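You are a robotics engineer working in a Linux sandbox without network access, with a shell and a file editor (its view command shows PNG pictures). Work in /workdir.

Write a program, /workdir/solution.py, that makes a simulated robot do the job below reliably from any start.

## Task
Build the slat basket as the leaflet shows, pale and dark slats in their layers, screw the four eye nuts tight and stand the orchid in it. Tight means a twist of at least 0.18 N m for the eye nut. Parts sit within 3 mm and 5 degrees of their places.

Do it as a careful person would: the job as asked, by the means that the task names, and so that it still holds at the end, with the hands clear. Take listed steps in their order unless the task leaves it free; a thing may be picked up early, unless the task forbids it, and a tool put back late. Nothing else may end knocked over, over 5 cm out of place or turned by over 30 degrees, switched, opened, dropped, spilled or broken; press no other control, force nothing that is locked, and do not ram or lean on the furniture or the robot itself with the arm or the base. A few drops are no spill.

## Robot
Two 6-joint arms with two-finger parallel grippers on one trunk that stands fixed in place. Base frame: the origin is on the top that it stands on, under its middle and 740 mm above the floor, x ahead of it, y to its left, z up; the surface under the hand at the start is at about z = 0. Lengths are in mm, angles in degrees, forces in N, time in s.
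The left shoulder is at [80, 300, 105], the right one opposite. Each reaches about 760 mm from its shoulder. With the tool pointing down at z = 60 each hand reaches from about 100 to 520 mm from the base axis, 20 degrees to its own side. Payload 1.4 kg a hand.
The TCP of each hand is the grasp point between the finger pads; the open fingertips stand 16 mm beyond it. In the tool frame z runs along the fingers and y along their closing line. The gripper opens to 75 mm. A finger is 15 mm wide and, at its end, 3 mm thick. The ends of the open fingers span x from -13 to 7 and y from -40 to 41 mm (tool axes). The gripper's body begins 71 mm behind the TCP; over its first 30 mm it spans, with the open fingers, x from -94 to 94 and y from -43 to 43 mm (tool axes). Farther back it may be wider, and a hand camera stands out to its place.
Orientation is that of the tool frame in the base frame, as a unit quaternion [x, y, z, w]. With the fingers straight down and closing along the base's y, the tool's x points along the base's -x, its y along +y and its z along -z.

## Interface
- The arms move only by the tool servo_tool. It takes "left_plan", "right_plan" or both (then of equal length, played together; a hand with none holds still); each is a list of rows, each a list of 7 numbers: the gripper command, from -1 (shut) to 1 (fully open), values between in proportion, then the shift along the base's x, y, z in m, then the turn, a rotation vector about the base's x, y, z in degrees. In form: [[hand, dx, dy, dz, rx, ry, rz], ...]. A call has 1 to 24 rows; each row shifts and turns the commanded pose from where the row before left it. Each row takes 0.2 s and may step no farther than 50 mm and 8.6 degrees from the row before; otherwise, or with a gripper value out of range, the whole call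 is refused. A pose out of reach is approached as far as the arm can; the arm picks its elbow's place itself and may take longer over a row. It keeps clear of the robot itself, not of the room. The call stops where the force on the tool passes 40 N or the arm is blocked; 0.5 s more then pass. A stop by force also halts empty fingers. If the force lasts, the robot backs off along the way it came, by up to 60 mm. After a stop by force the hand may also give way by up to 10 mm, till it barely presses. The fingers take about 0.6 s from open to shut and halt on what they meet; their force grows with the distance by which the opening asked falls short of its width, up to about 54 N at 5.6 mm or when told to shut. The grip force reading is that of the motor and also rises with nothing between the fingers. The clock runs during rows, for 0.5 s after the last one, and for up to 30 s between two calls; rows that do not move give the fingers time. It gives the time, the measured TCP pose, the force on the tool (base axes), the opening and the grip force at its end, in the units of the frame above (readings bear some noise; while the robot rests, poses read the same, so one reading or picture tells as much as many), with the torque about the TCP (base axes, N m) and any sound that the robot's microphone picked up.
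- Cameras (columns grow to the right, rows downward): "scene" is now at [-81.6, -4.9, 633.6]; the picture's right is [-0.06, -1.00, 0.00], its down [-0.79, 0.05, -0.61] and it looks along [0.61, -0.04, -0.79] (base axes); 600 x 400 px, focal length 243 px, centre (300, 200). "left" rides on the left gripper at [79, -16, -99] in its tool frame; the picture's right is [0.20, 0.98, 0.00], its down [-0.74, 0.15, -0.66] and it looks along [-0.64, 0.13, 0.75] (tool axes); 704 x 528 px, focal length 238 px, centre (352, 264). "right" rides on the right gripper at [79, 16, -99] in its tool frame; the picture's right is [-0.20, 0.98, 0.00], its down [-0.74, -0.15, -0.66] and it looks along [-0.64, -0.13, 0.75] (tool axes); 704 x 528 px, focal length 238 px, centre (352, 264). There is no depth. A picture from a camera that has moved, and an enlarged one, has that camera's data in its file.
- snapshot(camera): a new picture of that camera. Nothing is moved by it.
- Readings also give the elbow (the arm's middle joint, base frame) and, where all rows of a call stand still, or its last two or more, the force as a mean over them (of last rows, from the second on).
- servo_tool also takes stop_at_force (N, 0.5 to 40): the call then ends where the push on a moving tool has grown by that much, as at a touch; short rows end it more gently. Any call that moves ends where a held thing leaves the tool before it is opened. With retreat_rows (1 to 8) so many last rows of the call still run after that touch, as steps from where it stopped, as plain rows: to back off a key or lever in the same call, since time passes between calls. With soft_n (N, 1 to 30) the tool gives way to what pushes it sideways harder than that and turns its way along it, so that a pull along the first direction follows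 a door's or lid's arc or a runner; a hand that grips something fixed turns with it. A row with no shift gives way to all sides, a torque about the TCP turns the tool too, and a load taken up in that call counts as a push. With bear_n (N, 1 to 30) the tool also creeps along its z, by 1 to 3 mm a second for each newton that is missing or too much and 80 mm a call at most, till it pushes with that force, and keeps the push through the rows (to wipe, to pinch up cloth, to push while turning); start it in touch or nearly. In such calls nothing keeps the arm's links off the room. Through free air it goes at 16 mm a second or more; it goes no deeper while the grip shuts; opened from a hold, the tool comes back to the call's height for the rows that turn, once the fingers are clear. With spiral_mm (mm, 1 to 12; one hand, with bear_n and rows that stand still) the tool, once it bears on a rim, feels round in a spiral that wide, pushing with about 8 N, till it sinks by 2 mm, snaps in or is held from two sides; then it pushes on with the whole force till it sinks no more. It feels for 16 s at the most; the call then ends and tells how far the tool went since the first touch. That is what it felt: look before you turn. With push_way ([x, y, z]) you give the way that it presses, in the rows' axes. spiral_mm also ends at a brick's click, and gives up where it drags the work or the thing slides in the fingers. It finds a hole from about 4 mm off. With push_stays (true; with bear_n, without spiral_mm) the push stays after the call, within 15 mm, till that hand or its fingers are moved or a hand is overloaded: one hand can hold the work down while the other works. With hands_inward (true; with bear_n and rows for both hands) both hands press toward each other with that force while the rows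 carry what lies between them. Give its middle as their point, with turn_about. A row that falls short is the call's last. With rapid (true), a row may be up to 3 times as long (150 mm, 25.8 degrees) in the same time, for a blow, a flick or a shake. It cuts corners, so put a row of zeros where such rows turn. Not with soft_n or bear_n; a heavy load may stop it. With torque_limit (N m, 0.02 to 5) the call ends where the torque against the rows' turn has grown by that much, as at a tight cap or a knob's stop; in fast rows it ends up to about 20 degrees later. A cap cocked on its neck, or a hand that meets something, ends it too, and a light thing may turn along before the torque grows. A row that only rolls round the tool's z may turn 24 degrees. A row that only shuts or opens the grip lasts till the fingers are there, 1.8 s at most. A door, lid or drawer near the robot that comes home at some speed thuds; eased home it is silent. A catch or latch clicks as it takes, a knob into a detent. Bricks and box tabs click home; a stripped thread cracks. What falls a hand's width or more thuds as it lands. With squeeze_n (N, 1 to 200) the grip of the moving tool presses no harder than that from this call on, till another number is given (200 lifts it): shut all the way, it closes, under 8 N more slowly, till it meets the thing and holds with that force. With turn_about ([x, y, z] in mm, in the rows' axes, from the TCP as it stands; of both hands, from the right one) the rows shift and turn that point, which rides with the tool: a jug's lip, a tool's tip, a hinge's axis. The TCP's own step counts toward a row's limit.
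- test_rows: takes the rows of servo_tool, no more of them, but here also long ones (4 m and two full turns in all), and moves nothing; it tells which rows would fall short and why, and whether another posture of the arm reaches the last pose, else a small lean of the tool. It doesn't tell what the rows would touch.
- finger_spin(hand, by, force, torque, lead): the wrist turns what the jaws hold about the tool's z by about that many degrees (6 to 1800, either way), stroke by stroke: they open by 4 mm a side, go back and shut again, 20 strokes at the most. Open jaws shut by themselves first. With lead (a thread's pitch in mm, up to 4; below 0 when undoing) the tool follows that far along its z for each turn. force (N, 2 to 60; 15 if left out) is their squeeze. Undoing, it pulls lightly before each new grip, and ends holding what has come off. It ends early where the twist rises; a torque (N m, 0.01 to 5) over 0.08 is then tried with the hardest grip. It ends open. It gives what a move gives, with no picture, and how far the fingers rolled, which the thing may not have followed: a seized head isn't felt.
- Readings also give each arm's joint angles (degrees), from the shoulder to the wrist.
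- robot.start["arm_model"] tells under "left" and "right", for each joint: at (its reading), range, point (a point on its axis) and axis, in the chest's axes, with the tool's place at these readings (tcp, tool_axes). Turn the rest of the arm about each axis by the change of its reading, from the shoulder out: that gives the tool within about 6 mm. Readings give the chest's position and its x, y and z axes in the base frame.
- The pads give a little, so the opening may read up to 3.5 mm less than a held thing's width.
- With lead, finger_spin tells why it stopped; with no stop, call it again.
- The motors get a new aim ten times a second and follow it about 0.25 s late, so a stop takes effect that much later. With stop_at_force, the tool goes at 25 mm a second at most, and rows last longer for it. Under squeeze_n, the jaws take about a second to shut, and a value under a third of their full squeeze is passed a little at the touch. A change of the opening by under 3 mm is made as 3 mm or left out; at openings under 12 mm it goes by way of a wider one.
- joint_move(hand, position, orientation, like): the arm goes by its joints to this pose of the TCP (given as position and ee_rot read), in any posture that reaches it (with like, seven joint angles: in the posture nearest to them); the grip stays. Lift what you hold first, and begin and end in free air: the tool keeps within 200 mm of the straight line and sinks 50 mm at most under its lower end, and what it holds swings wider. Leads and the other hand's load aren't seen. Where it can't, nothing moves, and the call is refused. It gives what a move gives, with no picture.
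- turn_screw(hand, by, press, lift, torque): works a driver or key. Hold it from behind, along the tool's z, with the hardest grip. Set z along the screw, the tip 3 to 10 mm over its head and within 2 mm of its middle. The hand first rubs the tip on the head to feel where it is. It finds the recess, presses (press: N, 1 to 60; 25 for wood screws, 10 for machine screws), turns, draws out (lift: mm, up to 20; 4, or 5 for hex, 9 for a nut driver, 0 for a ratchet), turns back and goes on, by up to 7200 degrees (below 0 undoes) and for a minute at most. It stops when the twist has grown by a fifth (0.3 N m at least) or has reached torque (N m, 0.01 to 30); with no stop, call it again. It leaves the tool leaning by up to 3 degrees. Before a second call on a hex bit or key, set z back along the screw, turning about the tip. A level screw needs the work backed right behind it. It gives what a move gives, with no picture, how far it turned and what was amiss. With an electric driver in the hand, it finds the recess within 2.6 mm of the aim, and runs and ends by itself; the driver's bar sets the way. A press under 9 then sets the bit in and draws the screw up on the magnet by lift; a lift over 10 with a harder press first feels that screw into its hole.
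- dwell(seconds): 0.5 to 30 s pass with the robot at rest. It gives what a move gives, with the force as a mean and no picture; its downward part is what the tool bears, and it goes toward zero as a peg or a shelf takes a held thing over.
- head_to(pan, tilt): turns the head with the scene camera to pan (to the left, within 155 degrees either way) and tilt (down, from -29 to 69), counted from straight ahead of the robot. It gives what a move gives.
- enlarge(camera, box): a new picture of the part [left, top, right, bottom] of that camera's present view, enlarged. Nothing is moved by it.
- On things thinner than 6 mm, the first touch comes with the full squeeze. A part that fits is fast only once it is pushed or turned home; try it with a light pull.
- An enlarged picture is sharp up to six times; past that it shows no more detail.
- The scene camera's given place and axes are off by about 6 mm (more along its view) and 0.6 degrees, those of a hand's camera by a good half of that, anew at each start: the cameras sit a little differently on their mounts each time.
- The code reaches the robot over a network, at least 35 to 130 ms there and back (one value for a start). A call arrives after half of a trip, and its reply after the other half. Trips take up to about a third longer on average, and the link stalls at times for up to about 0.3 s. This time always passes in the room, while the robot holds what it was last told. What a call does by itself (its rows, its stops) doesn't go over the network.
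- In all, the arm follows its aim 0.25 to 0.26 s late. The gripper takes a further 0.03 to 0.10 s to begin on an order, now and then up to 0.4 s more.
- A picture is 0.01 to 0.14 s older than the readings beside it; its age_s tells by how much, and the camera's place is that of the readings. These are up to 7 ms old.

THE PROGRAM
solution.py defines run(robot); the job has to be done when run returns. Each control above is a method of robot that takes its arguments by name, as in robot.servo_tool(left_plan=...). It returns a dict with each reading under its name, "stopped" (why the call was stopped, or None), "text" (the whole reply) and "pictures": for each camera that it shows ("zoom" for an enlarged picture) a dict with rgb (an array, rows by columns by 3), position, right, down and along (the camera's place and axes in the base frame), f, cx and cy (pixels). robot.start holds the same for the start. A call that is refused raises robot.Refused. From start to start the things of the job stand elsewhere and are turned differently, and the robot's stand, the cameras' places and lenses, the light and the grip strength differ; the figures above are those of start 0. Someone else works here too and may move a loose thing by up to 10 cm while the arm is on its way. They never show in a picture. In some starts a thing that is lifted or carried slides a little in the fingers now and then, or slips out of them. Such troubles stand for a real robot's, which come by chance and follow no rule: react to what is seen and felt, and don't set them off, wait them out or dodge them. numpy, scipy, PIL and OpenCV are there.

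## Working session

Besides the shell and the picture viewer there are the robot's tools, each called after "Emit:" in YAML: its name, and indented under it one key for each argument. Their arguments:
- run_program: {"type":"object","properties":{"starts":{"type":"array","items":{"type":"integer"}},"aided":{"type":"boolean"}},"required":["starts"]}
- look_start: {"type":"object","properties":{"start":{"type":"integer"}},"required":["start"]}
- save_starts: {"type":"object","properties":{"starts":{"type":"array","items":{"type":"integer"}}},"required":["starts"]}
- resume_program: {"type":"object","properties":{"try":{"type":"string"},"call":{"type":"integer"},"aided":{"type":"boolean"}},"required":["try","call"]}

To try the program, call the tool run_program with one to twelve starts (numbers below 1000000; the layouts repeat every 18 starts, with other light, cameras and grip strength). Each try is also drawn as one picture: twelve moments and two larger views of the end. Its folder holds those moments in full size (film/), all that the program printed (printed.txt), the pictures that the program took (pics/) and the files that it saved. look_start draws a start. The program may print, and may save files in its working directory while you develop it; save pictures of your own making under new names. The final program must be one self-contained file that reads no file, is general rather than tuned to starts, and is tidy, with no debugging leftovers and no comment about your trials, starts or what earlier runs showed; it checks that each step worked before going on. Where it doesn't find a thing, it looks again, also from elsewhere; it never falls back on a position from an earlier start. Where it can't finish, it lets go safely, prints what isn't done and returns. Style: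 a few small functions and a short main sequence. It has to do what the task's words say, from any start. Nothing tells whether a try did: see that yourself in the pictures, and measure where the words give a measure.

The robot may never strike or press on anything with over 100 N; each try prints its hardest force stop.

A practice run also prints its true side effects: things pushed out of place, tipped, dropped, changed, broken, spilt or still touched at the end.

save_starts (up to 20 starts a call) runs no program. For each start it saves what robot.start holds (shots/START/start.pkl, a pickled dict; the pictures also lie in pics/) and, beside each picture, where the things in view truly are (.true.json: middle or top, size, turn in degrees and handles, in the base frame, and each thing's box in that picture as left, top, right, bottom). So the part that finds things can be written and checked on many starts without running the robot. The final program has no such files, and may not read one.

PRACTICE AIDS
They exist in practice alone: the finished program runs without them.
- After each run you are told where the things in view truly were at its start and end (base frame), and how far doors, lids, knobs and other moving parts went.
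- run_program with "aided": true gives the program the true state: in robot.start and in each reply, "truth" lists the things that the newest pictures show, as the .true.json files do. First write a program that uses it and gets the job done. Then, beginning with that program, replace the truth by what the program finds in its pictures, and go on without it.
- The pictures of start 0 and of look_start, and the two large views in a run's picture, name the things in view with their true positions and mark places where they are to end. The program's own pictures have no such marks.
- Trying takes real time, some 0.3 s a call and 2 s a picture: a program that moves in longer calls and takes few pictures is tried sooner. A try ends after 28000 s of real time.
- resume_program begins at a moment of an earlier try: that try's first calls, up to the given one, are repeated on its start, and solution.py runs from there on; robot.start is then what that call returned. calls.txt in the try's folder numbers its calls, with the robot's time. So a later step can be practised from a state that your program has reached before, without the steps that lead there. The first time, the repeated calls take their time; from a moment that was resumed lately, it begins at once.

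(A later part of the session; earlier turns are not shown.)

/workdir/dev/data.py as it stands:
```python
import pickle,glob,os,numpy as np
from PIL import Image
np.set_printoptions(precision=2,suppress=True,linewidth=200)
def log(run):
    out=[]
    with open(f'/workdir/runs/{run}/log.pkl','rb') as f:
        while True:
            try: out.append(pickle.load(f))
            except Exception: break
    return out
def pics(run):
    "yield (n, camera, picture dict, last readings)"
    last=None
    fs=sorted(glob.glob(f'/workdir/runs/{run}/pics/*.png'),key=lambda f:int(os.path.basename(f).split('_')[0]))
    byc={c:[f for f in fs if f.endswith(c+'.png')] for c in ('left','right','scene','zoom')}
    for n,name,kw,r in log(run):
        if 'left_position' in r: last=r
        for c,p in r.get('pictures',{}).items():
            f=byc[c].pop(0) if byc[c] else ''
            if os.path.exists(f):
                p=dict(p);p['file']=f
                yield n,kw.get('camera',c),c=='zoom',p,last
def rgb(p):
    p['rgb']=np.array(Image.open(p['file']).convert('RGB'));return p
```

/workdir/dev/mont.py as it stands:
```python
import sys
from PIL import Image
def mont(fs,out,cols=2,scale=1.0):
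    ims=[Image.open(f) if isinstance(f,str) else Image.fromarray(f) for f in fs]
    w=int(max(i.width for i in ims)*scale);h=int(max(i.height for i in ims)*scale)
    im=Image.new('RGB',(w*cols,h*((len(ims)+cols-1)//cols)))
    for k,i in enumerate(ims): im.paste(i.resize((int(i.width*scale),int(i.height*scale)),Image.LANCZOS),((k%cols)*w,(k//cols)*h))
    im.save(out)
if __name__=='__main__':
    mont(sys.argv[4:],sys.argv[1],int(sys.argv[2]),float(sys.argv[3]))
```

```bash
cd /workdir/dev; cat src/70_handling.py
```

```text
# ---------------------------------------------------------------- grips and where to use them

FLAT_SLAT, SLAT_ON_ITS_SIDE = 17.2, 13.5  # widths as the jaws read them


class Grip:
    """A way to hold a thing: the tool's pose in the thing's frame, the jaws' openings and what speaks against it.

    With a lean, the tool comes rolled a little about the thing, which squares up as the jaws shut.
    askew is the pose, off the one it settles in, in which the thing is let go.
    turns are those about the thing's z that leave it looking the same."""

    def __init__(self, tool, opening, width, cost, lean=0.0, askew=pose(), turns=(0, 180)):
        self.tool, self.opening, self.width, self.cost, self.askew = tool, opening, width, cost, askew
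        self.coming = shift(z=abs(lean) * DEG * opening / 2) @ pose(rx(lean * DEG)) @ tool
        self.turns = [level(0, 0, 0, turn * DEG) for turn in turns]


def pinching(point, yaw, tilt):
    """The tool's pose with the fingertips' lowest edge at this point."""
    R = pointing(yaw, tilt)
    return pose(R, point - R @ [FINGER[0, 2 if tilt > 0 else 1], 0, TIP])


def slat_grips():
    for along, tilt, lean, (height, opening, cost) in itertools.product(
            (0, -20, 20, -40, 40, -58, 58, -72, 76), (0, 8, 14, 20, 26, 32, 40), (0, -7, 7, -14, 14),
            ((-3.5, 36, 0), (-3.5, 28, 0.7), (2.5, 28, 3.5))):
        cost += (along / 40) ** 2 + abs(tilt - 20) / 15 + abs(lean) / 4
        yield Grip(pinching((along, 0, height), 0, tilt), opening, FLAT_SLAT, cost, lean)


def tipping_grips():
    """By the upper half of a slat that lies on its side. It is let go on an edge, rolled so far that it falls flat."""
    for along, tilt, side in grid((0, -20, 20, -40, 40, -58, 58), (0, 8, 14, 20, 26, 32), (1, -1)):
        askew = shift(0, -side * SLAT[4], 3 - SLAT[5]) @ pose(rx(-side * 55 * DEG)) @ shift(0, -side * SLAT[5], SLAT[5])
        yield Grip(pinching((along, 0, 2), 0, tilt), 24, SLAT_ON_ITS_SIDE, (along / 40) ** 2 + tilt / 20, askew=askew)


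def toward_foot(kind, point, tilt):
    """The tool's two poses on a lying thing when it is tilted toward the thing's foot. Tilting back stands that up."""
    return [inv(kind.rest) @ shift(*point) @ pinching((0, 0, 0), 90 - 90 * way, way * tilt) for way in (1, -1)]


def flat_nut_grips():
    """Across the ring. The nut is let go nearly upright, on the rim of its foot."""
    for tilt, back, (opening, cost) in itertools.product((45, 40), (45, 40), ((46, 0), (38, 1))):
        for tool in toward_foot(FLAT_NUT, (1, 0, 1), tilt):
            side, left_over = np.sign(tool[1, 2]), (102 - tilt - back) * DEG
            rim = shift(0, side * COLLAR, NUT_FOOT)
            yield Grip(tool, opening, 27.0, cost + (90 - tilt - back) / 4, askew=rim @ pose(rx(-side * left_over)) @ inv(rim))


def righting_grips(kind, point, opening, width):
    return [Grip(tool, opening, width, abs(tilt - 37) / 8) for tilt in (32, 37, 42) for tool in toward_foot(kind, point, tilt)]


def lying_grips(kind, holds):
    """Grips that leave a lying thing as it lies. A hold is a point for the fingertips, a yaw, a lean, a width and a cost."""
    for (point, yaw, lean, width, cost), half, tilt, (room, more) in itertools.product(
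            holds, (0, 180), (10, 18, 25, 32, 40, 46), ((19, 0), (10, 1))):
        frame = level(*point, (yaw + half) * DEG) @ shift(z=6) @ pose(rx(lean * DEG)) @ shift(z=abs(lean) / 10 - 6)
        yield Grip(inv(kind.rest) @ frame @ pinching((tilt / 8 - 5, 0, 0), 0, tilt), width + room, width, cost + more + tilt / 40)


def upright_nut_grips():
    """By the faces of the ring; a quarter turn on, the same grip takes the ring by its edges."""
    for tilt in (20, 24, 28, 32, 35):
        yield Grip(pinching((-2, 0, -6), 0, tilt), 22, 5.4, abs(tilt - 26) / 8)


def pot_grips(yaws, tilts):
    """With the fingers' ends on the pot's rim. Only a hand that comes in flat can take it across the fan of leaves."""
    for yaw, tilt in grid(yaws, tilts):
        tool = pose(pointing(yaw, tilt), (0, 0, POT_HEIGHT - 3)) @ shift(1, 0, -7)
        yield Grip(tool, 66, 50.5, abs(tilt - 30) / 15 + min((yaw / 28) ** 2, 2))


def cheapest_first(*grips):
    return sorted(itertools.chain(*grips), key=lambda grip: grip.cost)


BY_RING = [((0, 0, 1), yaw, 0, 27.0, abs(yaw) / 30) for yaw in (0, -15, 15, -30, 30)]
BY_COLLAR = [((20, 0, 3), yaw, lean, 18.0, 1 + abs(yaw) / 15 + abs(lean) / 15)
             for yaw in (0, -12, 12) for lean in (0, -10, 10, -20, 20)]
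BY_ENDS = [((6, 0, 1), 90 + yaw, 0, 39.5, 2.5 + abs(yaw) / 15) for yaw in (0, -15, 15)]
BY_POT = [((-35, 0, 12 + abs(lean) / 5), 0, lean, 46.5, abs(lean) / 15) for lean in (0, -12, 12, -22, 22)]
GRIPS = {**dict.fromkeys(SLATS.values(), cheapest_first(slat_grips())),
         FLAT_NUT: cheapest_first(flat_nut_grips()),
         EDGEWISE_NUT: cheapest_first(righting_grips(EDGEWISE_NUT, (-2, 0, 6), 28, 5.4)),
         UPRIGHT_NUT: cheapest_first(upright_nut_grips()),
         ORCHID: cheapest_first(pot_grips(range(-36, 37, 9), (22, 26, 30, 35, 42, 50))),
         FALLEN_ORCHID: cheapest_first(righting_grips(FALLEN_ORCHID, (-66, 0, 13), 68, 50.5))}
RELAY_GRIPS = {**GRIPS,  # for a move from one spot of the bench to another
               FLAT_NUT: cheapest_first(lying_grips(FLAT_NUT, BY_RING + BY_COLLAR + BY_ENDS)),
               EDGEWISE_NUT: cheapest_first(lying_grips(EDGEWISE_NUT, [((-2, 0, 7), 0, 0, 5.4, 0), *BY_COLLAR, *BY_ENDS])),
               ORCHID: cheapest_first(GRIPS[ORCHID], pot_grips(range(-90, 90, 10), [57])),
               FALLEN_ORCHID: cheapest_first(lying_grips(FALLEN_ORCHID, BY_POT))}


def strain(slack, ample, least):
    """A cost that grows as a margin shrinks from ample to the least that will do."""
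    return np.inf if slack < least else 3 * max((ample - slack) / (ample - least), 0) ** 2


class Way:
    """How the hand comes to a spot: the thing's turn there, and the tool's poses at the way's top and at its end."""

    def __init__(self, cost=np.inf, turn=None, top=None, end=None):
        self.cost, self.turn, self.top, self.end = cost, turn, top, end


class Spot:
    """Where a thing lies or is to go. The hand comes in from rise above; the thing may be let go drop above it."""

    def __init__(self, kind, T, thing=None, rise=None, slant=None, drop=0, cost=0.0):
        self.kind, self.pose, self.thing, self.drop, self.cost = kind, T, thing, drop, cost
        self.rise = rise or (40.0 if kind.tone in SLATS else 60.0)
        self.slant = (6.0 if kind.name == ORCHID.name else 0.6) if slant is None else slant
        self.known, self.solids = {}, {}

    def above(self, T):
        """The top of the way in that ends at the tool pose T."""
        return shift(*self.rise * unit(AXES[2] - self.slant * T[:3, 2])) @ T

    def clearance(self, site, arm, T, opening):
        if arm not in self.solids:
            self.solids[arm] = site.obstacles(arm, self.thing, parked=True)
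        return site.clearance(arm, arm.ik(T), opening, self.solids[arm])

    def ways(self, site, arm, grip):
        for turn in grip.turns:
            T = self.pose @ turn @ (grip.coming if self.thing else grip.askew @ grip.tool)
            q, top = arm.ik(T), self.above(T)
            cost = self.cost + strain(min(arm.leeway(q), arm.leeway(arm.ik(top))), 14, 2) + 0.1 * q[5] ** 2
            for drop in range(0, self.drop + 1, 5) if cost < np.inf else ():
                end = shift(z=drop) @ T
                gap = self.clearance(site, arm, end, grip.opening)
                if gap > 1.5:
                    gap = min(gap, self.clearance(site, arm, between(end, top, 0.5), grip.opening),
                              self.clearance(site, arm, top, OPEN if self.thing else grip.opening) - 3)
                    yield Way(cost + drop / 10 + strain(gap, 8, 1.5), turn, top, end)

    def way(self, site, arm, grip):
        """The best way in with this grip."""
        if (arm, grip) not in self.known:
            ways = list(self.ways(site, arm, grip))
            for way, (other, q) in itertools.product(ways, site.shunned):
                way.cost += (other is arm) * 2 * np.exp(-np.sum((arm.ik(way.end) - q) ** 2) / (25 * DEG) ** 2)
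            self.known[arm, grip] = min(ways, key=lambda way: way.cost, default=Way())
        return self.known[arm, grip]


class Move:
    """A thing's passage in one grip from a source to a target, and the hand's ways to these."""

    def __init__(self, site, arm, grip, source, target):
        self.arm, self.grip, self.source, self.target = arm, grip, source, target
        self.take, self.give = source.way(site, arm, grip), target.way(site, arm, grip)
        self.cost = grip.cost + self.take.cost + self.give.cost


def best_move(site, grips, sources, targets, limit):
    """The cheapest way under this limit to take a thing from one of the sources to one of the targets, if any."""
    best = None
    for grip, arm, source, target in itertools.product(grips, site.arms, sources, targets):
        cost = grip.cost
        if cost >= limit:
            break
        for spot in (source, target) if len(sources) < len(targets) else (target, source):
            near = cost + spot.cost < limit and np.linalg.norm(spot.pose[:2, 3] - arm.foot[:2]) < 720
            cost += spot.way(site, arm, grip).cost if near else np.inf
        if cost < limit:
            best, limit = Move(site, arm, grip, source, target), cost - 0.3
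    return best


def free_spots(site, kind, yaws):
    """Clear places on the bench for a thing, those first that the builder reaches best."""
    arm, solids, spots = site.builder, site.obstacles(site.builder, parked=True), []
    for azimuth, radius, yaw in grid(range(-90, 91, 8), range(220, 441, 30), yaws):
        T = level(*arm.foot[:2], 0, azimuth * DEG) @ level(radius, 0, 0, yaw * DEG) @ kind.rest
        skin = apply(T, kind.skin[::len(kind.skin) // 60 + 1])
        gap = min(distances(solids, balls(skin, 0)).min(), site.room_at(skin).min() - 40)
        if gap > 14 and skin[:, 0].min() > 70 and site.on_bench(skin):
            cost = abs(radius - 320) / 100 + abs(yaw) / 60 + abs(azimuth) / 100 + strain(gap, 35, 14) / 2
            spots.append(Spot(kind, T, cost=cost))
    return sorted(spots, key=lambda spot: spot.cost)


def spot_of(thing, cost=0.0):
    return Spot(thing.kind, thing.pose, thing, cost=cost)


def onward(spot):
    """A free spot as it will be with its thing on it."""
    return spot_of(Thing(spot.kind, spot.pose))


def handy(site, thing, limit, **changes):
    """Whether a thing could be gripped at a cost under the limit if the site were changed like this."""
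    site, spot = copy.copy(site), spot_of(thing)
    vars(site).update(changes)
    return any(spot.way(site, arm, grip).cost < limit - grip.cost
               for grip in RELAY_GRIPS[thing.kind] if grip.cost < limit for arm in site.arms)


def move_away(site, thing, suits, limit):
    """A move of a thing to a free spot where it suits."""
    spots = (spot for spot in free_spots(site, thing.kind, range(-180, 180, 30)) if suits(onward(spot).thing))
    return best_move(site, RELAY_GRIPS[thing.kind], [spot_of(thing)], list(itertools.islice(spots, 200)), limit)


def unblock(site, things):
    """A move that takes away what keeps the hands off one of these things."""
    for thing, other in itertools.product(things, site.things):
        rest = [t for t in site.things if t is not other]
        if other is not thing and apart(other.pose, thing.pose) < 260 and handy(site, thing, 8, things=rest):
            move = move_away(site, other, lambda moved: apart(moved.pose, thing.pose) > 260, 14)
            if move:
                return move
    return None


def relay(site, kind, sources, targets, limit):
    """A move to a spot from where a target can be reached under the limit, or else to a handier spot."""
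    best, others = None, []
    for yaw in (0, -30, 30, -60, 60, -100, 100, -140, 140, 180):
        spots = free_spots(site, kind, [yaw])
        for radius in (1, 40, 60, 80, 100):
            move = best_move(site, RELAY_GRIPS[kind], sources, spots, best.cost - 0.3 if best else 14)
            if not move or best_move(site, GRIPS[kind], [onward(move.target)], targets, limit):
                best = move or best
                break
            others.append(move)
            spots = [spot for spot in spots if apart(spot.pose, move.target.pose) > radius]
    return best or best_move(site, GRIPS[kind], sources, targets, 16) or min(others, key=lambda m: m.cost, default=None)


def ideal_cost(site, kind, targets):
    """The cost of a move to the best target from a spot where the thing lies perfectly."""
    ideal = np.inf
    for grip, arm, target in itertools.product(GRIPS[kind], site.arms, targets[:8]):
        if grip.cost < ideal:
            ideal = min(ideal, grip.cost + target.way(site, arm, grip).cost)
    if ideal == np.inf:
        raise Mishap(f"the {kind.name}'s place is out of reach")
    return ideal


def standing_spots(site, kind, targets):
    """Free spots for an upright thing from where it can well be taken to one of the targets."""
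    limit = ideal_cost(site, kind, targets) + 1.5
    spots = (spot for spot in free_spots(site, kind, (-15, 15, -40, 40))
             if best_move(site, GRIPS[kind], [onward(spot)], targets, limit))
    return list(itertools.islice(spots, 40))


def tip_over(site, thing):
    """A move that lays a slat flat which lies on its side."""
    spots = [Spot(spot.kind, spot.pose, slant=6.0) for spot in free_spots(site, thing.kind, (60, 90, 120))]
    return best_move(site, cheapest_first(tipping_grips()), [spot_of(thing)], spots, 14)


def plan(site, wanted, targets):
    """The next move toward bringing a thing of this kind to a target. One that lies the wrong way is stood up first."""
    things = [thing for thing in site.things if thing.kind.name == wanted.name]
    things.sort(key=lambda t: t.failures - 2 * (t.kind is wanted) + apart(t.pose, shift(*site.builder.foot)) / 1000)
    for thing in things:
        if thing.on_its_side and (move := tip_over(site, thing)):
            return move
    for kind in dict.fromkeys(thing.kind for thing in things):
        goals = targets if kind is wanted else standing_spots(site, wanted, targets)
        sources = [spot_of(t, k / 10 + t.failures) for k, t in enumerate(t for t in things if t.kind is kind)]
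        ideal = ideal_cost(site, kind, goals)
        move = best_move(site, GRIPS[kind], sources, goals, ideal + 3) or relay(site, kind, sources, goals, ideal + 2.7)
        if move:
            return move
    move = unblock(site, things)
    if not move:
        raise Mishap(f"no {wanted.name} can be gripped" if things else f"no {wanted.name} was found")
    return move


# ---------------------------------------------------------------- picking up and putting down

def refresh(site, view, centre):
    """Bring the list of loose things up to date from a close view. Gives the known things that it showed well."""
    found, shown = merged(site.sightings(view, KINDS, centre, 170)), []
    say("  seen", [(DEV.name(t.kind), t.pose[:2, 3].round().tolist(), round(float(t.score), 2)) for t in found])  #DBG
    for old in site.things:
        for new in [t for t in found if t.kind.name == old.kind.name and t.clashes(old)][:1]:
            found.remove(new)
            if new.score > min(old.score, WELL_SEEN) or old.is_gone(view):
                old.kind, old.pose, old.score = new.kind, new.pose, max(new.score, old.score)
                shown.append(old)
    site.list_things(found + [thing for thing in site.things if thing in shown or not thing.is_gone(view)])
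    return shown


def confirm(site, move):
    """Look at the thing from just above. Gives the move for what was seen, if it still holds.

    A thing that has shown poorly from several sides is taken to be where it was seen best."""
    arm, thing, site.move = move.arm, move.source.thing, move
    park(site, site.other(arm))
    if arm.opening < OPEN:
        arm.set_jaws(OPEN)
    travel(site, arm, arm.ik(move.take.top))
    view = arm.look()
    shown = thing in refresh(site, view, thing.pose[:2, 3])
    if thing in site.things and thing.kind is move.source.kind and (shown or thing.failures >= 1):
        thing.pose = thing.kind.closely(view, thing.pose) if shown else thing.pose
        say(" confirm", shown, thing.score, thing.pose[:3, 3] - move.source.pose[:3, 3], thing.pose[2, 3])  #DBG
        move, here = Move(site, arm, move.grip, spot_of(thing), move.target), arm.where()
        if move.cost < np.inf and apart(move.take.top, here) < 25 and turned(move.take.top, here) < 25 * DEG:
            return move
    thing.failures += 0.5
    site.shun(arm, site.move.take)
    return None


def measure_held(arm):
    """Find how the held thing sits in the hand."""
    kind, seat = arm.held
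    T = arm.where()
    fit = kind.in_hand(arm.look(apply(T @ seat, corners(kind.box)), 25), T @ seat)
    say(" held", round(fit.share, 2), fit.count, twist(inv(T @ seat) @ fit.pose) / [1, 1, 1, DEG, DEG, DEG])  #DBG
    if fit.share > 0.5:
        arm.held = kind, inv(T) @ fit.pose


def pick_up(site, move):
    """Take the thing and lift it. Tells whether it is in the hand."""
    arm, grip, thing, top, T = move.arm, move.grip, move.source.thing, move.take.top, move.take.end
    arm.set_jaws(grip.opening)
    arm.arrive(between(top, T, 0.55), 1.5, tries=3)
    off = arm.settle(T, 4.0)
    width = arm.set_jaws(0.0) if np.linalg.norm(off) < 4 else 0.0
    say(" pick", arm.hand, off, width)  #DBG
    if abs(width - grip.width) > 2.2:
        thing.failures, thing.score = thing.failures + 1, POORLY_SEEN
        thing.on_its_side = thing.kind.tone in SLATS and abs(width - SLAT_ON_ITS_SIDE) < 1.5
        site.shun(arm, move.take)
        arm.set_jaws(grip.opening)
        arm.straight(top, 6.0)
        return False
    site.things.remove(thing)
    site.move, arm.held, arm.held_width = move, (thing.kind, shift(*-off @ T[:3, :3] * [1, 0, 1]) @ inv(grip.tool)), width
    arm.follow([arm.ik(shift(z=8) @ T), arm.ik(top)], [3, 7])
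    if thing.kind in AS_BUILT and not thing.on_its_side:
        measure_held(arm)
    return True


def carry(site, move):
    """Take the held thing to the top of its way in, and see whether it has slid in the fingers."""
    travel(site, move.arm, move.arm.ik(move.give.top))
    measure_held(move.arm)


def let_go(arm, opening, away):
    arm.held = None
    arm.set_jaws(opening)
    arm.straight(away, 7.0)


def put_down(site, move, spot, way):
    """Set the held thing down on a spot of the bench."""
    arm = move.arm
    T = way.end @ inv(move.grip.tool) @ inv(arm.held[1])
    travel(site, arm, arm.ik(way.top))
    arm.arrive(between(way.top, T, 0.6), 1.5, tries=2)
    if np.linalg.norm(arm.settle(T, 3.0)) > BLOCKED and spot is not move.source:
        raise Mishap(f"something lies where the {spot.kind.name} was to be put")
    site.things.append(Thing(spot.kind, spot.pose, WELL_SEEN))
    let_go(arm, move.grip.opening, way.top)


def shift_aside(site, move):
    """Carry out a move to a spot of the bench, if the thing is where it was and can be gripped."""
    move = confirm(site, move)
    if move and pick_up(site, move):
        put_down(site, move, move.target, move.give)


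def fetch(site, kind, targets):
    """Get a thing of this kind into a hand, in a grip that suits one of the targets; gives that move."""
    for _ in range(14):
        move = plan(site, kind, targets)
        say("move", DEV.name(move.source.kind), move.arm.hand, move.cost, move.source.pose[:2, 3], move.target.pose[:3, 3], twist(move.grip.tool)[[0, 2]], np.arccos(-move.take.end[2, 2]) / DEG, move.grip.width, move.target in targets)  #DBG
        if move.target not in targets:
            shift_aside(site, move)
        elif (move := confirm(site, move)) and pick_up(site, move):
            return move
    raise Mishap(f"no {kind.name} could be fetched")
```

```bash
cd /workdir/dev; cat src/80_basket.py src/82_nuts.py src/85_orchid.py src/90_main.py
```

```text
# ---------------------------------------------------------------- the slats

LAYERS = (PALE, PALE, DARK, DARK, PALE, PALE, DARK)
SEARCH = np.r_[np.zeros((2, 2)), grid((2.2, -2.2), [0]), grid([0], (2, -2)), grid((2.2, -2.2), (2, -2)), circle(4.5, 0, 8)[:, :2]]


def slat_places():
    """The slats' kinds and poses in the jig's frame, from the bottom up."""
    for layer, tone in enumerate(LAYERS):
        for side in (1, -1):
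            yield SLATS[tone], level(0, 0, FLOOR_TOP + PITCH_OF_LAYERS * (layer - 0.5), -layer % 2 * np.pi / 2) @ shift(y=-side * ROD_PLACE)


FINISHED = [*slat_places(), *((UPRIGHT_NUT, shift(*rod) @ level(0, 0, 17, a)) for rod in RODS for a in (0, np.pi / 2))]


def make_room(site):
    """Move out what the basket is going to wall in, as far as it can be gripped by now."""
    def stays_free(thing):
        return handy(site, thing, 3.5, built=FINISHED, things=[])

    for thing in [t for t in site.things if apart(t.pose, site.jig) < 280 and t.failures < 4 and not t.stays_free]:
        thing.stays_free = stays_free(thing)
        if thing in site.things and not thing.stays_free:
            move = move_away(site, thing, stays_free, 7 + len(site.built))
            say("walled in", thing.kind.name, thing.pose[:2, 3], move and (move.arm.hand, move.cost, move.target.pose[:2, 3], move.grip.width))  #DBG
            if move:
                shift_aside(site, move)


def sight_basket(site, arm):
    """Where the basket stands for this arm in its present posture; it has some play in the jig."""
    view = arm.look()
    site.hide_robot(view, arm)
    if arm.held:
        view.hide(apply(arm.where() @ arm.held[1], corners(arm.held[0].box)), 3)
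    jig = Fit(view, site.jig, site.jig_edges, spread(4, 1.5), (6, 4, 3, 2))
    basket = Fit(view, jig.pose, site.basket_edges, spread([1.5, 1.5, 0.3], [0.1, 0.1, 0.6]), (4, 3, 2))
    say(" sight", jig.share, jig.count, twist(inv(site.jig) @ jig.pose) / [1, 1, 1, DEG, DEG, DEG], basket.share, basket.count, twist(inv(jig.pose) @ basket.pose) / [1, 1, 1, DEG, DEG, DEG])  #DBG
    if max(jig.share, basket.share) < 0.2:
        raise Mishap("the basket does not show in its place")
    return site.jig if jig.share < 0.5 else jig.pose if basket.share < 0.5 else basket.pose


def thread_slat(site, arm, place):
    """Bring the held slat's holes onto the rods. Gives the tool's pose for the slat in its place."""
    def tool(height):
        return sighted @ shift(z=height + SLAT[5] - place[2, 3]) @ inv(seat)

    seat, sighted = arm.held[1], sight_basket(site, arm) @ place
    arm.arrive(tool(ROD_TOP + 6), 2.0, apply(seat, HOLES), 2)
    for aside in SEARCH:
        seat, sighted = arm.held[1], sight_basket(site, arm) @ place @ shift(*aside)
        arm.arrive(tool(ROD_TOP + 5), 1.0, apply(seat, HOLES), 5)
        arm.straight(tool(ROD_TOP - 14), 1.5)
        lag = arm.where()[2, 3] - tool(ROD_TOP - 14)[2, 3]
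        say(" probe", aside, lag, arm.value("contact_force"), (apply(arm.where() @ seat, HOLES) - apply(tool(ROD_TOP - 14) @ seat, HOLES)).ravel())  #DBG
        measure_held(arm)
        if lag < 5 and turned(seat, arm.held[1]) < 4 * DEG:
            return tool(place[2, 3] - SLAT[5])
        arm.straight(tool(ROD_TOP + 9), 4.0)
        measure_held(arm)
    raise Mishap("a slat would not go onto the rods")


def lay_slat(site, kind, place):
    make_room(site)
    spot = Spot(kind, site.jig @ place, rise=ROD_TOP + SLAT[5] + 16 - place[2, 3], slant=0, drop=30)
    move = fetch(site, kind, [spot])
    arm, way = move.arm, move.give
    drop = way.end[2, 3] - (spot.pose @ way.turn @ move.grip.tool)[2, 3]
    carry(site, move)
    seated = shift(z=drop) @ thread_slat(site, arm, place @ way.turn)
    if seated[2, 3] < arm.where()[2, 3]:
        arm.straight(seated, 5.0, stop_at_force=20)
    say(" down", drop, arm.where()[:3, 3] - seated[:3, 3], arm.value("contact_force"))  #DBG
    if arm.where()[2, 3] > seated[2, 3] + 9:
        raise Mishap("a slat stuck on its way down the rods")
    site.built.append((kind, place))
    let_go(arm, move.grip.opening, shift(z=way.top[2, 3] - seated[2, 3]) @ seated)


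# ---------------------------------------------------------------- the eye nuts

STROKE, PITCH, WIDE = 90.0, 1.0, 42.0  # degrees a stroke, mm a turn, and the opening that swings clear of the ring
RESISTS, TIGHT, AMPLY_TIGHT = 0.12, 0.32, 0.45  # N m beyond the reading of a free nut; the ring's edges slip at the last
FEELING = np.r_[np.zeros((1, 3)), circle(1.8, 0, 6), np.zeros((1, 3)), circle(3.4, 0, 10), circle(1.8, 0, 5), circle(5, 0, 14)]


class RodTop(Spot):
    """A nut's place on top of a rod, about which the hand has to swing to and fro."""

    def __init__(self, T):
        super().__init__(UPRIGHT_NUT, shift(*T[:3, 3]) @ UPRIGHT_NUT.rest)

    def ways(self, site, arm, grip):
        for aside in (0, -10, 10, -20, 20):
            turn = level(0, 0, 0, (azimuth_of(arm, self.pose[:3, 3]) + aside + STROKE / 2) * DEG)
            end = self.pose @ turn @ grip.tool
            swing = [self.pose @ turn @ level(0, 0, -10, -angle * DEG) @ grip.tool for angle in range(0, 101, 20)]
            cost = abs(aside) / 30 + strain(min(arm.leeway(arm.ik(T)) for T in (*swing, shift(z=20) @ end)), 14, 2)
            if cost < np.inf:
                cost += strain(min(self.clearance(site, arm, T, WIDE) for T in swing), 12, 3)
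                yield Way(cost, turn, shift(z=20) @ end, end)


def feel_onto(site, arm, rod, turn):
    """Touch the rod's tip with the held nut here and there, till it sinks over the tip. Gives the nut's pose then.

    The first touch is wide of the hole. Where the nut slides out between the fingers, later ones end higher."""
    def touch(aside):
        over = shift(*apply(sight_basket(site, arm), rod) + aside) @ UPRIGHT_NUT.rest @ turn @ inv(seat)
        arm.arrive(shift(z=6) @ over, 0.6, foot, 5)
        arm.straight(shift(z=-10) @ over, 1.5)
        arm.follow([arm.ik(over @ seat @ level(0, 0, -11, angle * DEG) @ inv(seat)) for angle in (4, -4, 0)], 10)
        say("  touch", aside, apply(arm.where(), foot) - apply(over, foot), arm.value("contact_force"))  #DBG
        return apply(arm.where(), foot)[0, 2]

    seat = arm.held[1]
    foot = apply(seat, [[0, 0, NUT_FOOT]])
    on_tip = touch(apply(turn, [0, 5.5, 0]))
    for aside in FEELING:
        arm.straight(shift(z=14) @ arm.where(), 4.0)
        height = touch(apply(turn, aside))
        if 2.6 < on_tip - height < 5.2:
            measure_held(arm)
            return shift(*(arm.where() @ arm.held[1])[:3, 3]) @ turn
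        on_tip = max(on_tip, height)
    raise Mishap("an eye nut would not go onto its rod")


class Wrench:
    """A hand that turns a nut clockwise by strokes. angle is the hand's within a stroke, total the nut's."""

    def __init__(self, arm, grip, start):
        self.arm, self.grip, self.start = arm, grip, start
        self.angle = self.total = 0.0
        self.quarters, self.idle, self.seated = 0, [], False

    def tool(self, angle, press=0.0):
        return self.start @ level(0, 0, -PITCH * self.total / 360 - press, -angle * DEG) @ self.grip.tool

    def swing(self, angle, press=0.0, **options):
        angles = np.linspace(self.angle, angle, int(abs(angle - self.angle) / 7.5) + 2)[1:]
        self.angle = angle
        joints = [self.arm.motor_joints(self.arm.ik(self.tool(each, press))) for each in angles]
        return self.arm.play(joints + joints[-1:], **options)

    def reached(self):
        """The angle that the hand has really got to."""
        return -heading(inv(self.start) @ self.arm.where() @ inv(self.grip.tool)) / DEG

    def twist(self):
        return self.arm.value("ft_torque")[2] - np.median(self.idle or [0.07])

    def tighten(self):
        """Go on by small steps to the stroke's end, or till the nut is tight. Tells whether it is."""
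        on_edges, twists = self.quarters % 2, [0.0, 0.0, 0.0]
        while np.mean(twists[-3:]) < (TIGHT if on_edges else AMPLY_TIGHT) and self.angle < STROKE + 8:
            self.swing(self.angle + 5)
            twists.append(self.twist())
            say("   step", self.angle, self.reached(), self.twist(), self.arm.value("contact_force"), self.arm.value("ft_torque"), float(self.arm.value("width")), self.arm.reply.get("sound"))  #DBG
            if on_edges and self.arm.value("width") < 25.8 and max(twists) > 2 * RESISTS:
                return True
        return np.mean(twists[-3:]) >= TIGHT

    def stroke(self):
        """Turn the nut as far as the hand goes; the first stroke presses it into the thread. Tells whether it is tight."""
        begin, stop = self.angle, self.swing(STROKE, 4.0 * (self.quarters == 0), torque_limit=2 * RESISTS)
        say("  stroke", self.quarters, begin, self.reached(), self.arm.where()[:3, 3] - self.tool(self.reached())[:3, 3], self.arm.value("contact_force"), self.arm.value("ft_torque"), float(self.arm.value("width")), bool(stop))  #DBG
        self.seated = bool(stop) or self.twist() > RESISTS
        if stop:
            self.angle = self.reached()
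        if not self.seated:
            self.idle.append(self.arm.value("ft_torque")[2])
        tight = self.seated and self.tighten()
        self.angle = self.reached()
        self.total += self.angle - begin
        return tight

    def regrip(self):
        """Let go, swing a quarter turn back and take hold again, by turns on the ring's edges and on its faces.

        A nut that resists has lagged behind the fingers."""
        self.arm.set_jaws(WIDE, rows=1)
        self.swing(self.angle - STROKE - 5 * self.seated)
        self.arm.make_up(0.4)
        self.quarters += 1
        if abs(self.arm.set_jaws(0.0, rows=1) - (5.4, 27.0)[self.quarters % 2]) > 3:
            raise Mishap("the hand lost its hold on an eye nut")

    def nut(self):
        return self.tool(self.angle) @ inv(self.grip.tool) @ level(0, 0, 0, self.quarters * np.pi / 2)


def fit_nut(site, rod):
    move = fetch(site, UPRIGHT_NUT, [RodTop(site.jig @ shift(*rod))])
    arm = move.arm
    carry(site, move)
    if (move.grip.tool @ arm.held[1])[2, 3] < -6:
        raise Mishap("an eye nut has slid out too far to be turned")
    wrench = Wrench(arm, move.grip, feel_onto(site, arm, rod, move.give.turn))
    arm.held = None
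    while not wrench.stroke():
        if wrench.quarters > 40:
            raise Mishap("an eye nut does not come tight")
        wrench.regrip()
    say(" tight", wrench.total, wrench.twist())  #DBG
    site.built.append((UPRIGHT_NUT, inv(site.jig) @ wrench.nut()))
    arm.aim = arm.read()
    let_go(arm, WIDE, shift(z=35) @ wrench.tool(wrench.angle))


# ---------------------------------------------------------------- the orchid

def stand_orchid(site):
    """Stand it in the middle of the basket, if it can be done with the leaves across the floor's slats."""
    def tool(height):
        return basket @ shift(z=height) @ place @ way.turn @ inv(arm.held[1])

    move = fetch(site, ORCHID, [Spot(ORCHID, site.jig @ level(0, 0, FLOOR_TOP, yaw * DEG), rise=145, slant=0, cost=4 * (yaw != 90))
                                for yaw in (90, 60, 120, 30, 150, 0)])
    arm, way, place = move.arm, move.give, inv(site.jig) @ move.target.pose
    carry(site, move)
    basket = sight_basket(site, arm)
    arm.arrive(tool(115), 2.0, tries=2)
    arm.straight(tool(25), 6.0, stop_at_force=20)
    basket, foot = sight_basket(site, arm), apply(arm.held[1], [[0, 0, 0]])
    arm.arrive(tool(6), 0.8, foot, 5)
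    arm.straight(tool(-1), 1.5)
    say(" orchid", apply(inv(basket) @ arm.where(), foot), arm.value("contact_force"))  #DBG
    let_go(arm, OPEN, tool(10) @ shift(z=-75))
    leaves_shown = ORCHID.by_leaves(arm.look(), basket @ place)[1]
    say(" stands", leaves_shown)  #DBG
    if leaves_shown < 0.25:
        raise Mishap("the orchid does not stand in the basket")
    site.built.append((ORCHID, place))


# ---------------------------------------------------------------- the job

def get_bearings(site):
    for arm in site.arms:
        park(site, site.other(arm))
        find_jig(site, arm)
        calibrate(site, arm)
    survey(site)


def back_off(site, arm):
    """Go straight up till the hand and its load are above the rods, or away from the bench as after a pick."""
    T = arm.where()
    lowest = apply(T @ arm.held[1], corners(arm.held[0].box))[:, 2].min() if arm.held else T[2, 3] - TIP
    if site.jig is not None and np.abs(inv(site.jig) @ T)[:2, 3].max() < 115:
        goal = shift(z=max(ROD_TOP + 45 - lowest, 0)) @ T
    elif site.move and site.move.arm is arm and lowest < (ORCHID_HEIGHT if site.move.source.kind is ORCHID else 40):
        goal = site.move.source.above(T)
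    else:
        return
    arm.play(arm.paced(arm.line_to(goal), 5.0))


def free_hand(site, arm):
    """Back off, and put back what the hand still holds, or look for what it has lost."""
    lost = None
    if arm.has_lost_load():
        kind, T, arm.held = arm.held[0], arm.where() @ arm.held[1], None
        lost = Thing(kind, level(*T[:2, 3], 0, heading(T @ inv(kind.rest))) @ kind.rest, 0.0)
        site.things.append(lost)
    if not arm.held and arm.opening == 0:
        arm.set_jaws(max(site.move.grip.opening, arm.value("width") + 14))
    back_off(site, arm)
    if arm.held:
        put_down(site, site.move, site.move.source, site.move.take)
    elif lost:
        refresh(site, arm.look(), lost.pose[:2, 3])


def free_hands(site):
    for arm in sorted(site.arms, key=lambda arm: not arm.held):
        free_hand(site, arm)


def recover(site, tried):
    """Free the hands, note the move that gave trouble, and look over the bench where something is missing."""
    free_hands(site)
    if site.move:
        site.shun(site.move.arm, site.move.take, site.move.give)
        for thing in site.things:
            thing.failures += apart(thing.pose, site.move.source.pose) < 25
    if site.bench.any() and (tried > 1 or sum(t.score >= WELL_SEEN for t in site.things) < sum(map(site.unused, STOCK))):
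        survey(site, site.dice.uniform(-10, 10))


def attempt(site, step, *args):
    """Do a step, and where it goes wrong, set things right and do it again."""
    done, site.shunned = len(site.built), []
    for tried in range(6):
        try:
            if tried:
                recover(site, tried)
            return step(site, *args) if len(site.built) == done else None
        except (Mishap, site.robot.Refused) as mishap:
            trouble = mishap
            print(f"Trouble: {trouble}")
            say("TROUBLE", trouble, traceback.format_exc()); DEV.save(site, "trouble")  #DBG
    raise Mishap(trouble)


def job():
    return [("raise the hands", raise_hands),
            ("look over the bench", get_bearings),
            *((f"lay slat {k + 1}", lay_slat, *slat) for k, slat in enumerate(slat_places())),
            *((f"screw on eye nut {k + 1}", fit_nut, rod) for k, rod in enumerate(RODS)),
            ("stand the orchid in the basket", stand_orchid)]


def stand_clear(site):
    free_hands(site)
    for arm in site.arms:
        park(site, arm)


def work(site, steps):
    try:
        while steps:
            attempt(site, *steps[0][1:])
            say("DONE", steps[0][0]); DEV.save(site, str(20 - len(steps)))  #DBG
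            steps.pop(0)
    except Mishap as mishap:
        print(f"Gave up, as {mishap}. Not done: " + "; ".join(step[0] for step in steps))
    try:
        stand_clear(site)
    except (Mishap, site.robot.Refused) as mishap:
        print(f"The arms are not parked, as {mishap}")


def run(robot):
    robot = DEV.wrap(robot)  #DBG
    work(Site(robot), job())
```

```bash
cd /workdir/dev; cat off.py; cat t.sh; cat devlib.py; cat /tmp/sl.py; ls ../runs; ls ../runs/038* | head -30
```

```text
"""offline helpers"""
import sys; sys.path.insert(0,'/workdir/dev')
import mk, glob, json, time
from PIL import Image
exec(mk.lib())
from data import log, pics
from mont import mont
def R(run): return run if '_' in str(run) else os.path.basename(glob.glob(f'/workdir/runs/{int(run):03d}_*')[0])
def state(run,tag):
    fs=sorted(glob.glob(f'/workdir/runs/{run}/state_{tag}_*.pkl'),key=lambda f:int(f.split('_')[-1][:-4]))
    return DEV.load(None,fs[-1])
def each_view(run,ns=None):
    L=log(run);notes={n:kw for n,name,kw,r in L if name=='note:view'}
    for n,c,z,p,r in pics(run):
        if n in notes and (ns is None or n in ns):
            k=notes[n];p['rgb']=np.array(Image.open(p['file']).convert('RGB'));v=View(p,k['pose'],k['tint']);v.n=n;v.tool=k['tool'];v.hand=k['hand'];v.width=k['width']
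            for hull in hand_hulls(k['width']): v.hide(apply(k['tool'],hull),k['margin'])
            yield v
def views(run,ns=None): return {v.n:v for v in each_view(run,ns)}
def survey_views(run):
    K=[kw for n,name,kw,r in log(run) if name in ('note:views','note:survey')];H={n:h for k in K for n,h in zip(k['ns'],k['hidden'])}
    for v in each_view(run,H):
        v.hidden=np.unpackbits(H[v.n]).reshape(v.hidden.shape);yield v
def truth(i):
    T={}
    for f in glob.glob(f'/workdir/shots/{i%18}/pics/*.true.json'):
        for t in json.load(open(f))['things']: T[(t['name'],tuple(t['centre']))]=t
    return list(T.values())
def overlay(v,items=(),s=1,gamma=.75,hid=True):
    im=cv2.resize((255*(v.rgb/255)**gamma).astype(np.uint8),None,fx=s,fy=s,interpolation=cv2.INTER_CUBIC)
    if hid: cv2.drawContours(im,cv2.findContours(cv2.resize(v.hidden,None,fx=s,fy=s),cv2.RETR_LIST,cv2.CHAIN_APPROX_NONE)[0],-1,(0,200,255),1)
    for T,edges in items:
        X=inv(v.pose)@T;rims=edges(v,X)[0]
        for u,w in v.project(apply(X,rims[:,0])): cv2.circle(im,(int(((u+.5)*s-.5)*8),int(((w+.5)*s-.5)*8)),7,(255,0,255),-1,cv2.LINE_AA,3)
    return im
def mapimg(site,s=2):
    im=np.zeros(MAP_SIZE+(3,),np.uint8);im[site.seen>0]=(130,130,130);im[site.bare>0]=(100,120,100);im[site.bare>.3*site.seen]=(70,110,80);im[site.room[0]<0]=(200,60,60);im[site.room[1]<0]=(230,130,60)
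    out=(site.walls-MAP[...,:2]@WALL_WAYS.T).min(-1)<0;im[out]=im[out]//2+np.array([0,0,100],np.uint8)
    im=cv2.resize(im,None,fx=s,fy=s,interpolation=cv2.INTER_NEAREST)
    col={'pale slat':(255,255,0),'dark slat':(255,120,0),'eye nut':(0,255,255),'orchid':(255,0,255)}
    def box(T,b,c): cv2.polylines(im,[cv2.convexHull((((apply(T,corners(b))[:,:2]-MAP_CORNER)/CELL+.5)*s)[:,::-1].astype(np.int32))],True,c,1)
    for t in site.things: box(t.pose,t.kind.box,col[t.kind.name])
    box(site.jig,JIG_BOXES[0],(255,255,255))
    return np.ascontiguousarray(im[::-1,::-1])
def compare(site,i):
    out=[]
    for t in truth(i):
        c=[x for x in site.things if x.kind.name in t['name']]
        if not c: out.append(('MISS',t['name']));continue
        x=min(c,key=lambda x:np.linalg.norm(apply(x.pose,x.kind.box[:3])[:2]-t['centre'][:2]));out.append(np.linalg.norm(apply(x.pose,x.kind.box[:3])[:2]-t['centre'][:2]).round(1).item())
    return out
def drawnut(v,T,s=1,im=None):
    im=overlay(v,s=s) if im is None else im;ring=circle(1,0,48)[:,[0,2,1]]
    for P in (ring*14,ring*8,circle(9,-15,40),circle(9,-25,40)):
        cv2.polylines(im,[((v.spots(apply(T,P))+.5)*s*8-4).astype(np.int32)],True,(255,0,255),1,cv2.LINE_AA,3)
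    return im
def state_before(run,n):
    fs=[f for f in glob.glob(f'/workdir/runs/{run}/state_*.pkl') if int(f.split('_')[-1][:-4])<=n]
    return DEV.load(None,max(fs,key=lambda f:int(f.split('_')[-1][:-4])))
def label(im,t): cv2.putText(im,str(t),(5,22),0,.7,(255,255,0),2); return im
import re
def said(run):
    for l in open(f'/workdir/runs/{run}/say.txt'):
        m=re.match(r'\[(\d+) \S+ \S+\] (.*)',l)
        if m: yield int(m[1]),m[2]
def nums(s): return [float(x) for x in re.findall(r'-?\d+\.?\d*(?:e-?\d+)?',s)]
def vec(s): return [np.array(nums(x)) for x in re.findall(r'\[([^\[\]]*)\]',s)]
def carries(run):
    "per held slat: kind, nominal seat, measured seat, call of measure, [(call of sight, jig twist, basket twist)], probes, target"
    out=[];cur=None
    for n,l in said(run):
        if l.startswith('move'):
            mv=l;cur=None
        if l.startswith(' held') and 'slat' in mv and mv.endswith('True'):
            xz=vec(mv)[2]
            tilt=nums(mv.split(']')[-1])[0]
            g=min(GRIPS[SLATS[PALE]],key=lambda g:np.abs(g.tool[[0,2],3]-xz).sum()+.01*g.cost)
            cur=dict(kind=SLATS[PALE if 'pale' in mv else DARK],nominal=inv(g.tool),n=n,sights=[],probes=[],target=vec(mv)[1],hand=mv.split()[3],share=nums(l)[0])
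            cur['seat']=cur['nominal']@(nudge(vec(l)[0]*[1,1,1,DEG,DEG,DEG]) if cur['share']>.4 else np.eye(4));out.append(cur)
        if cur and l.startswith(' sight'): cur['sights'].append((n,*[v*[1,1,1,DEG,DEG,DEG] for v in vec(l)]))
        if cur and l.startswith(' probe'): cur['probes'].append((n,vec(l)[0],nums(l.split(']')[1])[0]))
        if l.startswith((' down','TROUBLE')): cur=None
    return out
def show(m): return m and f"{DEV.name(m.source.kind)} {m.arm.hand} cost {m.cost:.1f} ({m.take.cost:.1f},{m.give.cost:.1f}) {m.source.pose[:2,3].round()} -> {DEV.name(m.target.kind)} {m.target.pose[:3,3].round()} w {m.grip.width} tilt {np.arccos(-m.take.end[2,2])/DEG:.0f}/{np.arccos(-m.give.end[2,2])/DEG:.0f}"
def dry(site,kind,targets,n=5):
    for _ in range(n):
        t=time.time()
        try: m=plan(site,kind,targets)
        except Mishap as e: print('  MISHAP',e,round(time.time()-t)); return False
        print('  ',round(time.time()-t),'s',show(m),flush=True)
        if m.target in targets: return True
        site.things.remove(m.source.thing); site.things.append(Thing(m.target.kind,m.target.pose))
def orchid_targets(site): return [Spot(ORCHID, site.jig @ level(0, 0, FLOOR_TOP, yaw * DEG), rise=145, slant=0, cost=4 * (yaw != 90)) for yaw in (90, 60, 120, 30, 150, 0)]
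def replay(run,site,arm,a,b):
    "commanded tool poses (true joints) of each row in the calls a..b, starting from the reading before"
    last=None
    for n,name,kw,r in log(run):
        if name=='servo_tool' and a<=n<=b and arm.hand+'_plan' in kw:
            arm.reply=last; T=arm.read()
            for k,row in enumerate(kw[arm.hand+'_plan']):
                T=pose(Rot.from_rotvec(np.array(row[4:])*DEG).as_matrix()@T[:3,:3],T[:3,3]+1000*np.array(row[1:4]))
                yield n,k,arm.true_joints(ik(arm.hand,T))
        if 'left_position' in r: last=r
def truths(run):
    for n,name,kw,r in log(run):
        if r.get('truth'): yield n,r['truth']
def track(run,word,tol=6):
    last=None
    for n,tr in truths(run):
        for t in (tr['things'] if isinstance(tr,dict) else tr):
            if word in t['name']:
                if last is None or np.linalg.norm(np.subtract(t['centre'],last))>tol: print(n,np.round(t['centre']),t.get('turn'),end=' | '); last=t['centre']
    print()
#!/bin/bash
# t.sh RUN START FROM TO [drop pattern]
awk -v a=$3 -v b=$4 '/^\[[0-9]+ /{n=substr($1,2)+0; if(n>=a&&n<=b) print}' /workdir/runs/$(printf %03d $((10#$1)))_start$2/say.txt | grep -Ev "${5:-arrive|settle| sight|saved|stroke.*False}" | sed 's/ [0-9]*s [0-9]*r//; s/hand out of reach, approached as far as the arm can//; s/ Traceback.*//; s/(1 is at the shoulder)//' | cut -c1-${W:-150}


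import pickle, time as _time, os, traceback
np.set_printoptions(precision=2, suppress=True, linewidth=200)
class Dev:
    """development recorder"""
    n = 0; pics = 0; t = 0.0; f = None
    def wrap(self, robot):
        self._r = robot; self.start = robot.start; self.Refused = robot.Refused
        self.f = open('log.pkl', 'wb'); self.put('start', {}, robot.start); self.out = open('say.txt', 'w'); self.t0 = _time.time()
        return self
    def put(self, name, kw, r):
        d = {k: v for k, v in r.items() if k != 'pictures'}
        d['pictures'] = {c: {k: v for k, v in p.items() if k != 'rgb'} for c, p in r.get('pictures', {}).items()}
        self.t = r.get('time', self.t)
        if self.f: pickle.dump((self.n, name, kw, d), self.f); self.f.flush()
    def view(self, arm, view):
        view.n = self.n
        self.put('note:view', dict(hand=arm.hand, pose=view.pose, tool=arm.where(), tint=arm.tint, width=float(arm.value('width')), margin=arm.mask_margin), {})
    def name(self, k): return {UPRIGHT_NUT: 'upright', EDGEWISE_NUT: 'edgewise', FALLEN_ORCHID: 'fallen'}.get(k, k.name)
    def note(self, name, **kw): self.put('note:' + name, kw, {})
    def tips(self, arm, bright, found):
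        im = np.repeat(np.clip(bright, 0, 255)[..., None], 3, 2).astype(np.uint8)
        for p in found: cv2.circle(im, tuple(np.round(p).astype(int).tolist()), 2, (0, 0, 255), -1)
        cv2.imwrite(f'tips_{arm.hand}.jpg', im)
    def keep(self, name, views): self.note(name, ns=[v.n for v in views], hidden=[np.packbits(v.hidden) for v in views])
    def save(self, site, tag):
        nm = self.name
        def thing(t): return (nm(t.kind), t.pose, t.score, t.failures)
        d = {k: v for k, v in site.__dict__.items() if k not in ('arms', 'calibration', 'things', 'built', 'dice', 'move', 'robot', 'shunned')}
        d['things'] = [thing(t) for t in site.things]; d['built'] = [(nm(k), T) for k, T in site.built]
        d['arms'] = [{k: (v if k != 'held' or v is None else (nm(v[0]), v[1])) for k, v in a.__dict__.items() if k != 'robot'} for a in site.arms]
        for a in d['arms']: a['reply'] = {k: v for k, v in a['reply'].items() if k != 'pictures'}; a['picture'] = dict(a['picture'], rgb=a['picture']['rgb'].shape)
        d['jig'] = site.jig; d['sights'] = [(a.hand, *r) for a, *r in site.calibration.sights]
        import gzip; pickle.dump(d, gzip.open(f'state_{tag}_{self.n}.pkl', 'wb', 1)); say('saved', tag, self.n)
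    def load(self, robot, path):
        import gzip; d = pickle.load(gzip.open(path, 'rb')); kinds = {self.name(k): k for k in KINDS}
        site = Site.__new__(Site); site.arms = []; site.robot = robot; site.move = None; site.shunned = []
        for a in d.pop('arms'):
            arm = Arm.__new__(Arm); arm.__dict__.update(dict(sent=a['aim'], parked=PARKED, held_width=0.0), **a); arm.robot = robot; arm.picture['rgb'] = np.zeros(arm.picture['rgb'], np.uint8); site.arms.append(arm)
            if arm.held: arm.held = (kinds[arm.held[0]], arm.held[1])
        by = {a.hand: a for a in site.arms}
        site.calibration = Calibration(site.arms); site.calibration.jig = d.pop('jig'); site.calibration.sights = [(by[h], *r) for h, *r in d.pop('sights')]
        site.things = []
        for k, T, s, f in d.pop('things'): site.things.append(Thing(kinds[k], T, s)); site.things[-1].failures = f
        site.built = [(kinds[k], T) for k, T in d.pop('built')]; site.dice = np.random.default_rng(1); site.__dict__.update(d)
        return site
    def __getattr__(self, name):
        if name.startswith('_') or name == 'out': raise AttributeError(name)
        fn = getattr(self._r, name)
        def call(**kw):
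            self.n += 1
            r = fn(**kw); self.put(name, kw, r); return r
        return call
DEV = Dev()
def say(*a):
    s = ' '.join(str(round(float(x), 2)) if isinstance(x, (float, np.floating)) else str(x) for x in a)
    if hasattr(DEV, 'out'): print(f'[{DEV.n} {DEV.t:.0f}s {_time.time() - DEV.t0:.0f}r]', s, file=DEV.out, flush=True)
    else: print(s)
import sys; sys.path.insert(0,'/workdir/dev'); import off; from off import *
import pickle
D=pickle.load(open('/workdir/dev/slats.pkl','rb'))
def true_rel(e):
    "true slat centre relative to the basket's middle, base axes"
    F=[t for t in e['truth'] if t['name']=='basket floor']; S=[t for t in e['truth'] if 'slat' in t['name'] and t['centre'][2]>125]
    if not F or not S: return None
    return np.subtract(max(S,key=lambda t:t['centre'][2])['centre'],[*F[0]['centre'][:2],F[0]['centre'][2]-69])
def error(e,B,seat):
    "true minus perceived, along (forward), across (left), up"
    t=true_rel(e)
    if t is None: return None
    S=e['note']['tool']@seat; p=(inv(B)@S)[:3,3]; Rb=rz(heading(B))
    return rz(heading(S)).T@(t-Rb@p)
def first(d):
    E=d['events']; k=[i for i,e in enumerate(E) if e['what']=='probe'][0]
    return E[k-1],E[k]
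def tilt_of(d): return round(np.arccos(-d['tool'][2,2])/DEG)
def along_of(d): return round(apply(d['tool'],[6.5 if tilt_of(d) else -4,0,TIP])[0])
if __name__=='__main__':
    rows=[]
    for d in D:
        s,p=first(d); e=error(s,s['B'],s['seat'])
        if e is not None: rows.append([tilt_of(d),along_of(d),d['nb'],d['hand']=='left',p['lag']>5,*e,*p['miss'][:2]])
    r=np.array(rows,float); print(len(r),'fail',r[:,4].mean())
    for name,k in (('tilt',0),('along',1),('nb',2),('left',3),('fail',4)):
        for v in np.unique(r[:,k]):
            m=r[r[:,k]==v]; print(name,v,len(m),'fail %.2f'%m[:,4].mean(),m[:,5:8].mean(0),m[:,5:8].std(0))
002_start1
003_start0
004_start2
005_start0
006_start0
006_start18
006_start7
007_start0
008_start0
009_start0
010_start0
011_start2
011_start4
011_start7
012_start0
012_start13
012_start2
012_start4
012_start7
012_start8
013_start1
013_start10
013_start11
013_start12
013_start14
013_start15
013_start16
013_start17
013_start3
013_start5
013_start6
013_start9
014_start0
015_start0
016_start0
017_start0
018_start0
019_start0
020_start0
021_start0
022_start0
023_start0
024_start0
025_start0
026_start0
027_start0
028_start0
029_start0
030_start0
031_start0
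032_start19
032_start20
032_start21
032_start22
032_start23
032_start24
033_start19
034_start25
034_start26
034_start27
034_start28
034_start29
034_start30
034_start31
034_start32
034_start33
034_start34
035_start35
035_start37
035_start40
035_start43
035_start47
035_start48
035_start49
036_start50
036_start51
036_start52
036_start53
036_start54
036_start61
036_start62
036_start63
036_start64
036_start65
036_start66
036_start67
037_start55
037_start56
037_start57
037_start58
037_start59
037_start60
037_start68
037_start71
037_start72
037_start80
037_start83
037_start84
038_start101
038_start102
038_start73
038_start74
038_start75
038_start76
038_start77
038_start78
038_start86
038_start89
038_start90
../runs/038_start101:
calls.txt
film
film.png
log.pkl
pics
printed.txt
say.txt
solution.py
state_-1_8.pkl
state_0_139.pkl
state_10_395.pkl
state_11_586.pkl
state_12_612.pkl
state_13_645.pkl
state_14_711.pkl
state_15_848.pkl
state_16_997.pkl
state_17_1469.pkl
state_1_174.pkl
state_2_211.pkl
state_3_234.pkl
state_4_256.pkl
state_5_277.pkl
state_6_299.pkl
state_7_322.pkl
state_8_352.pkl
state_9_374.pkl
state_trouble_1009.pkl
state_trouble_1071.pkl
```

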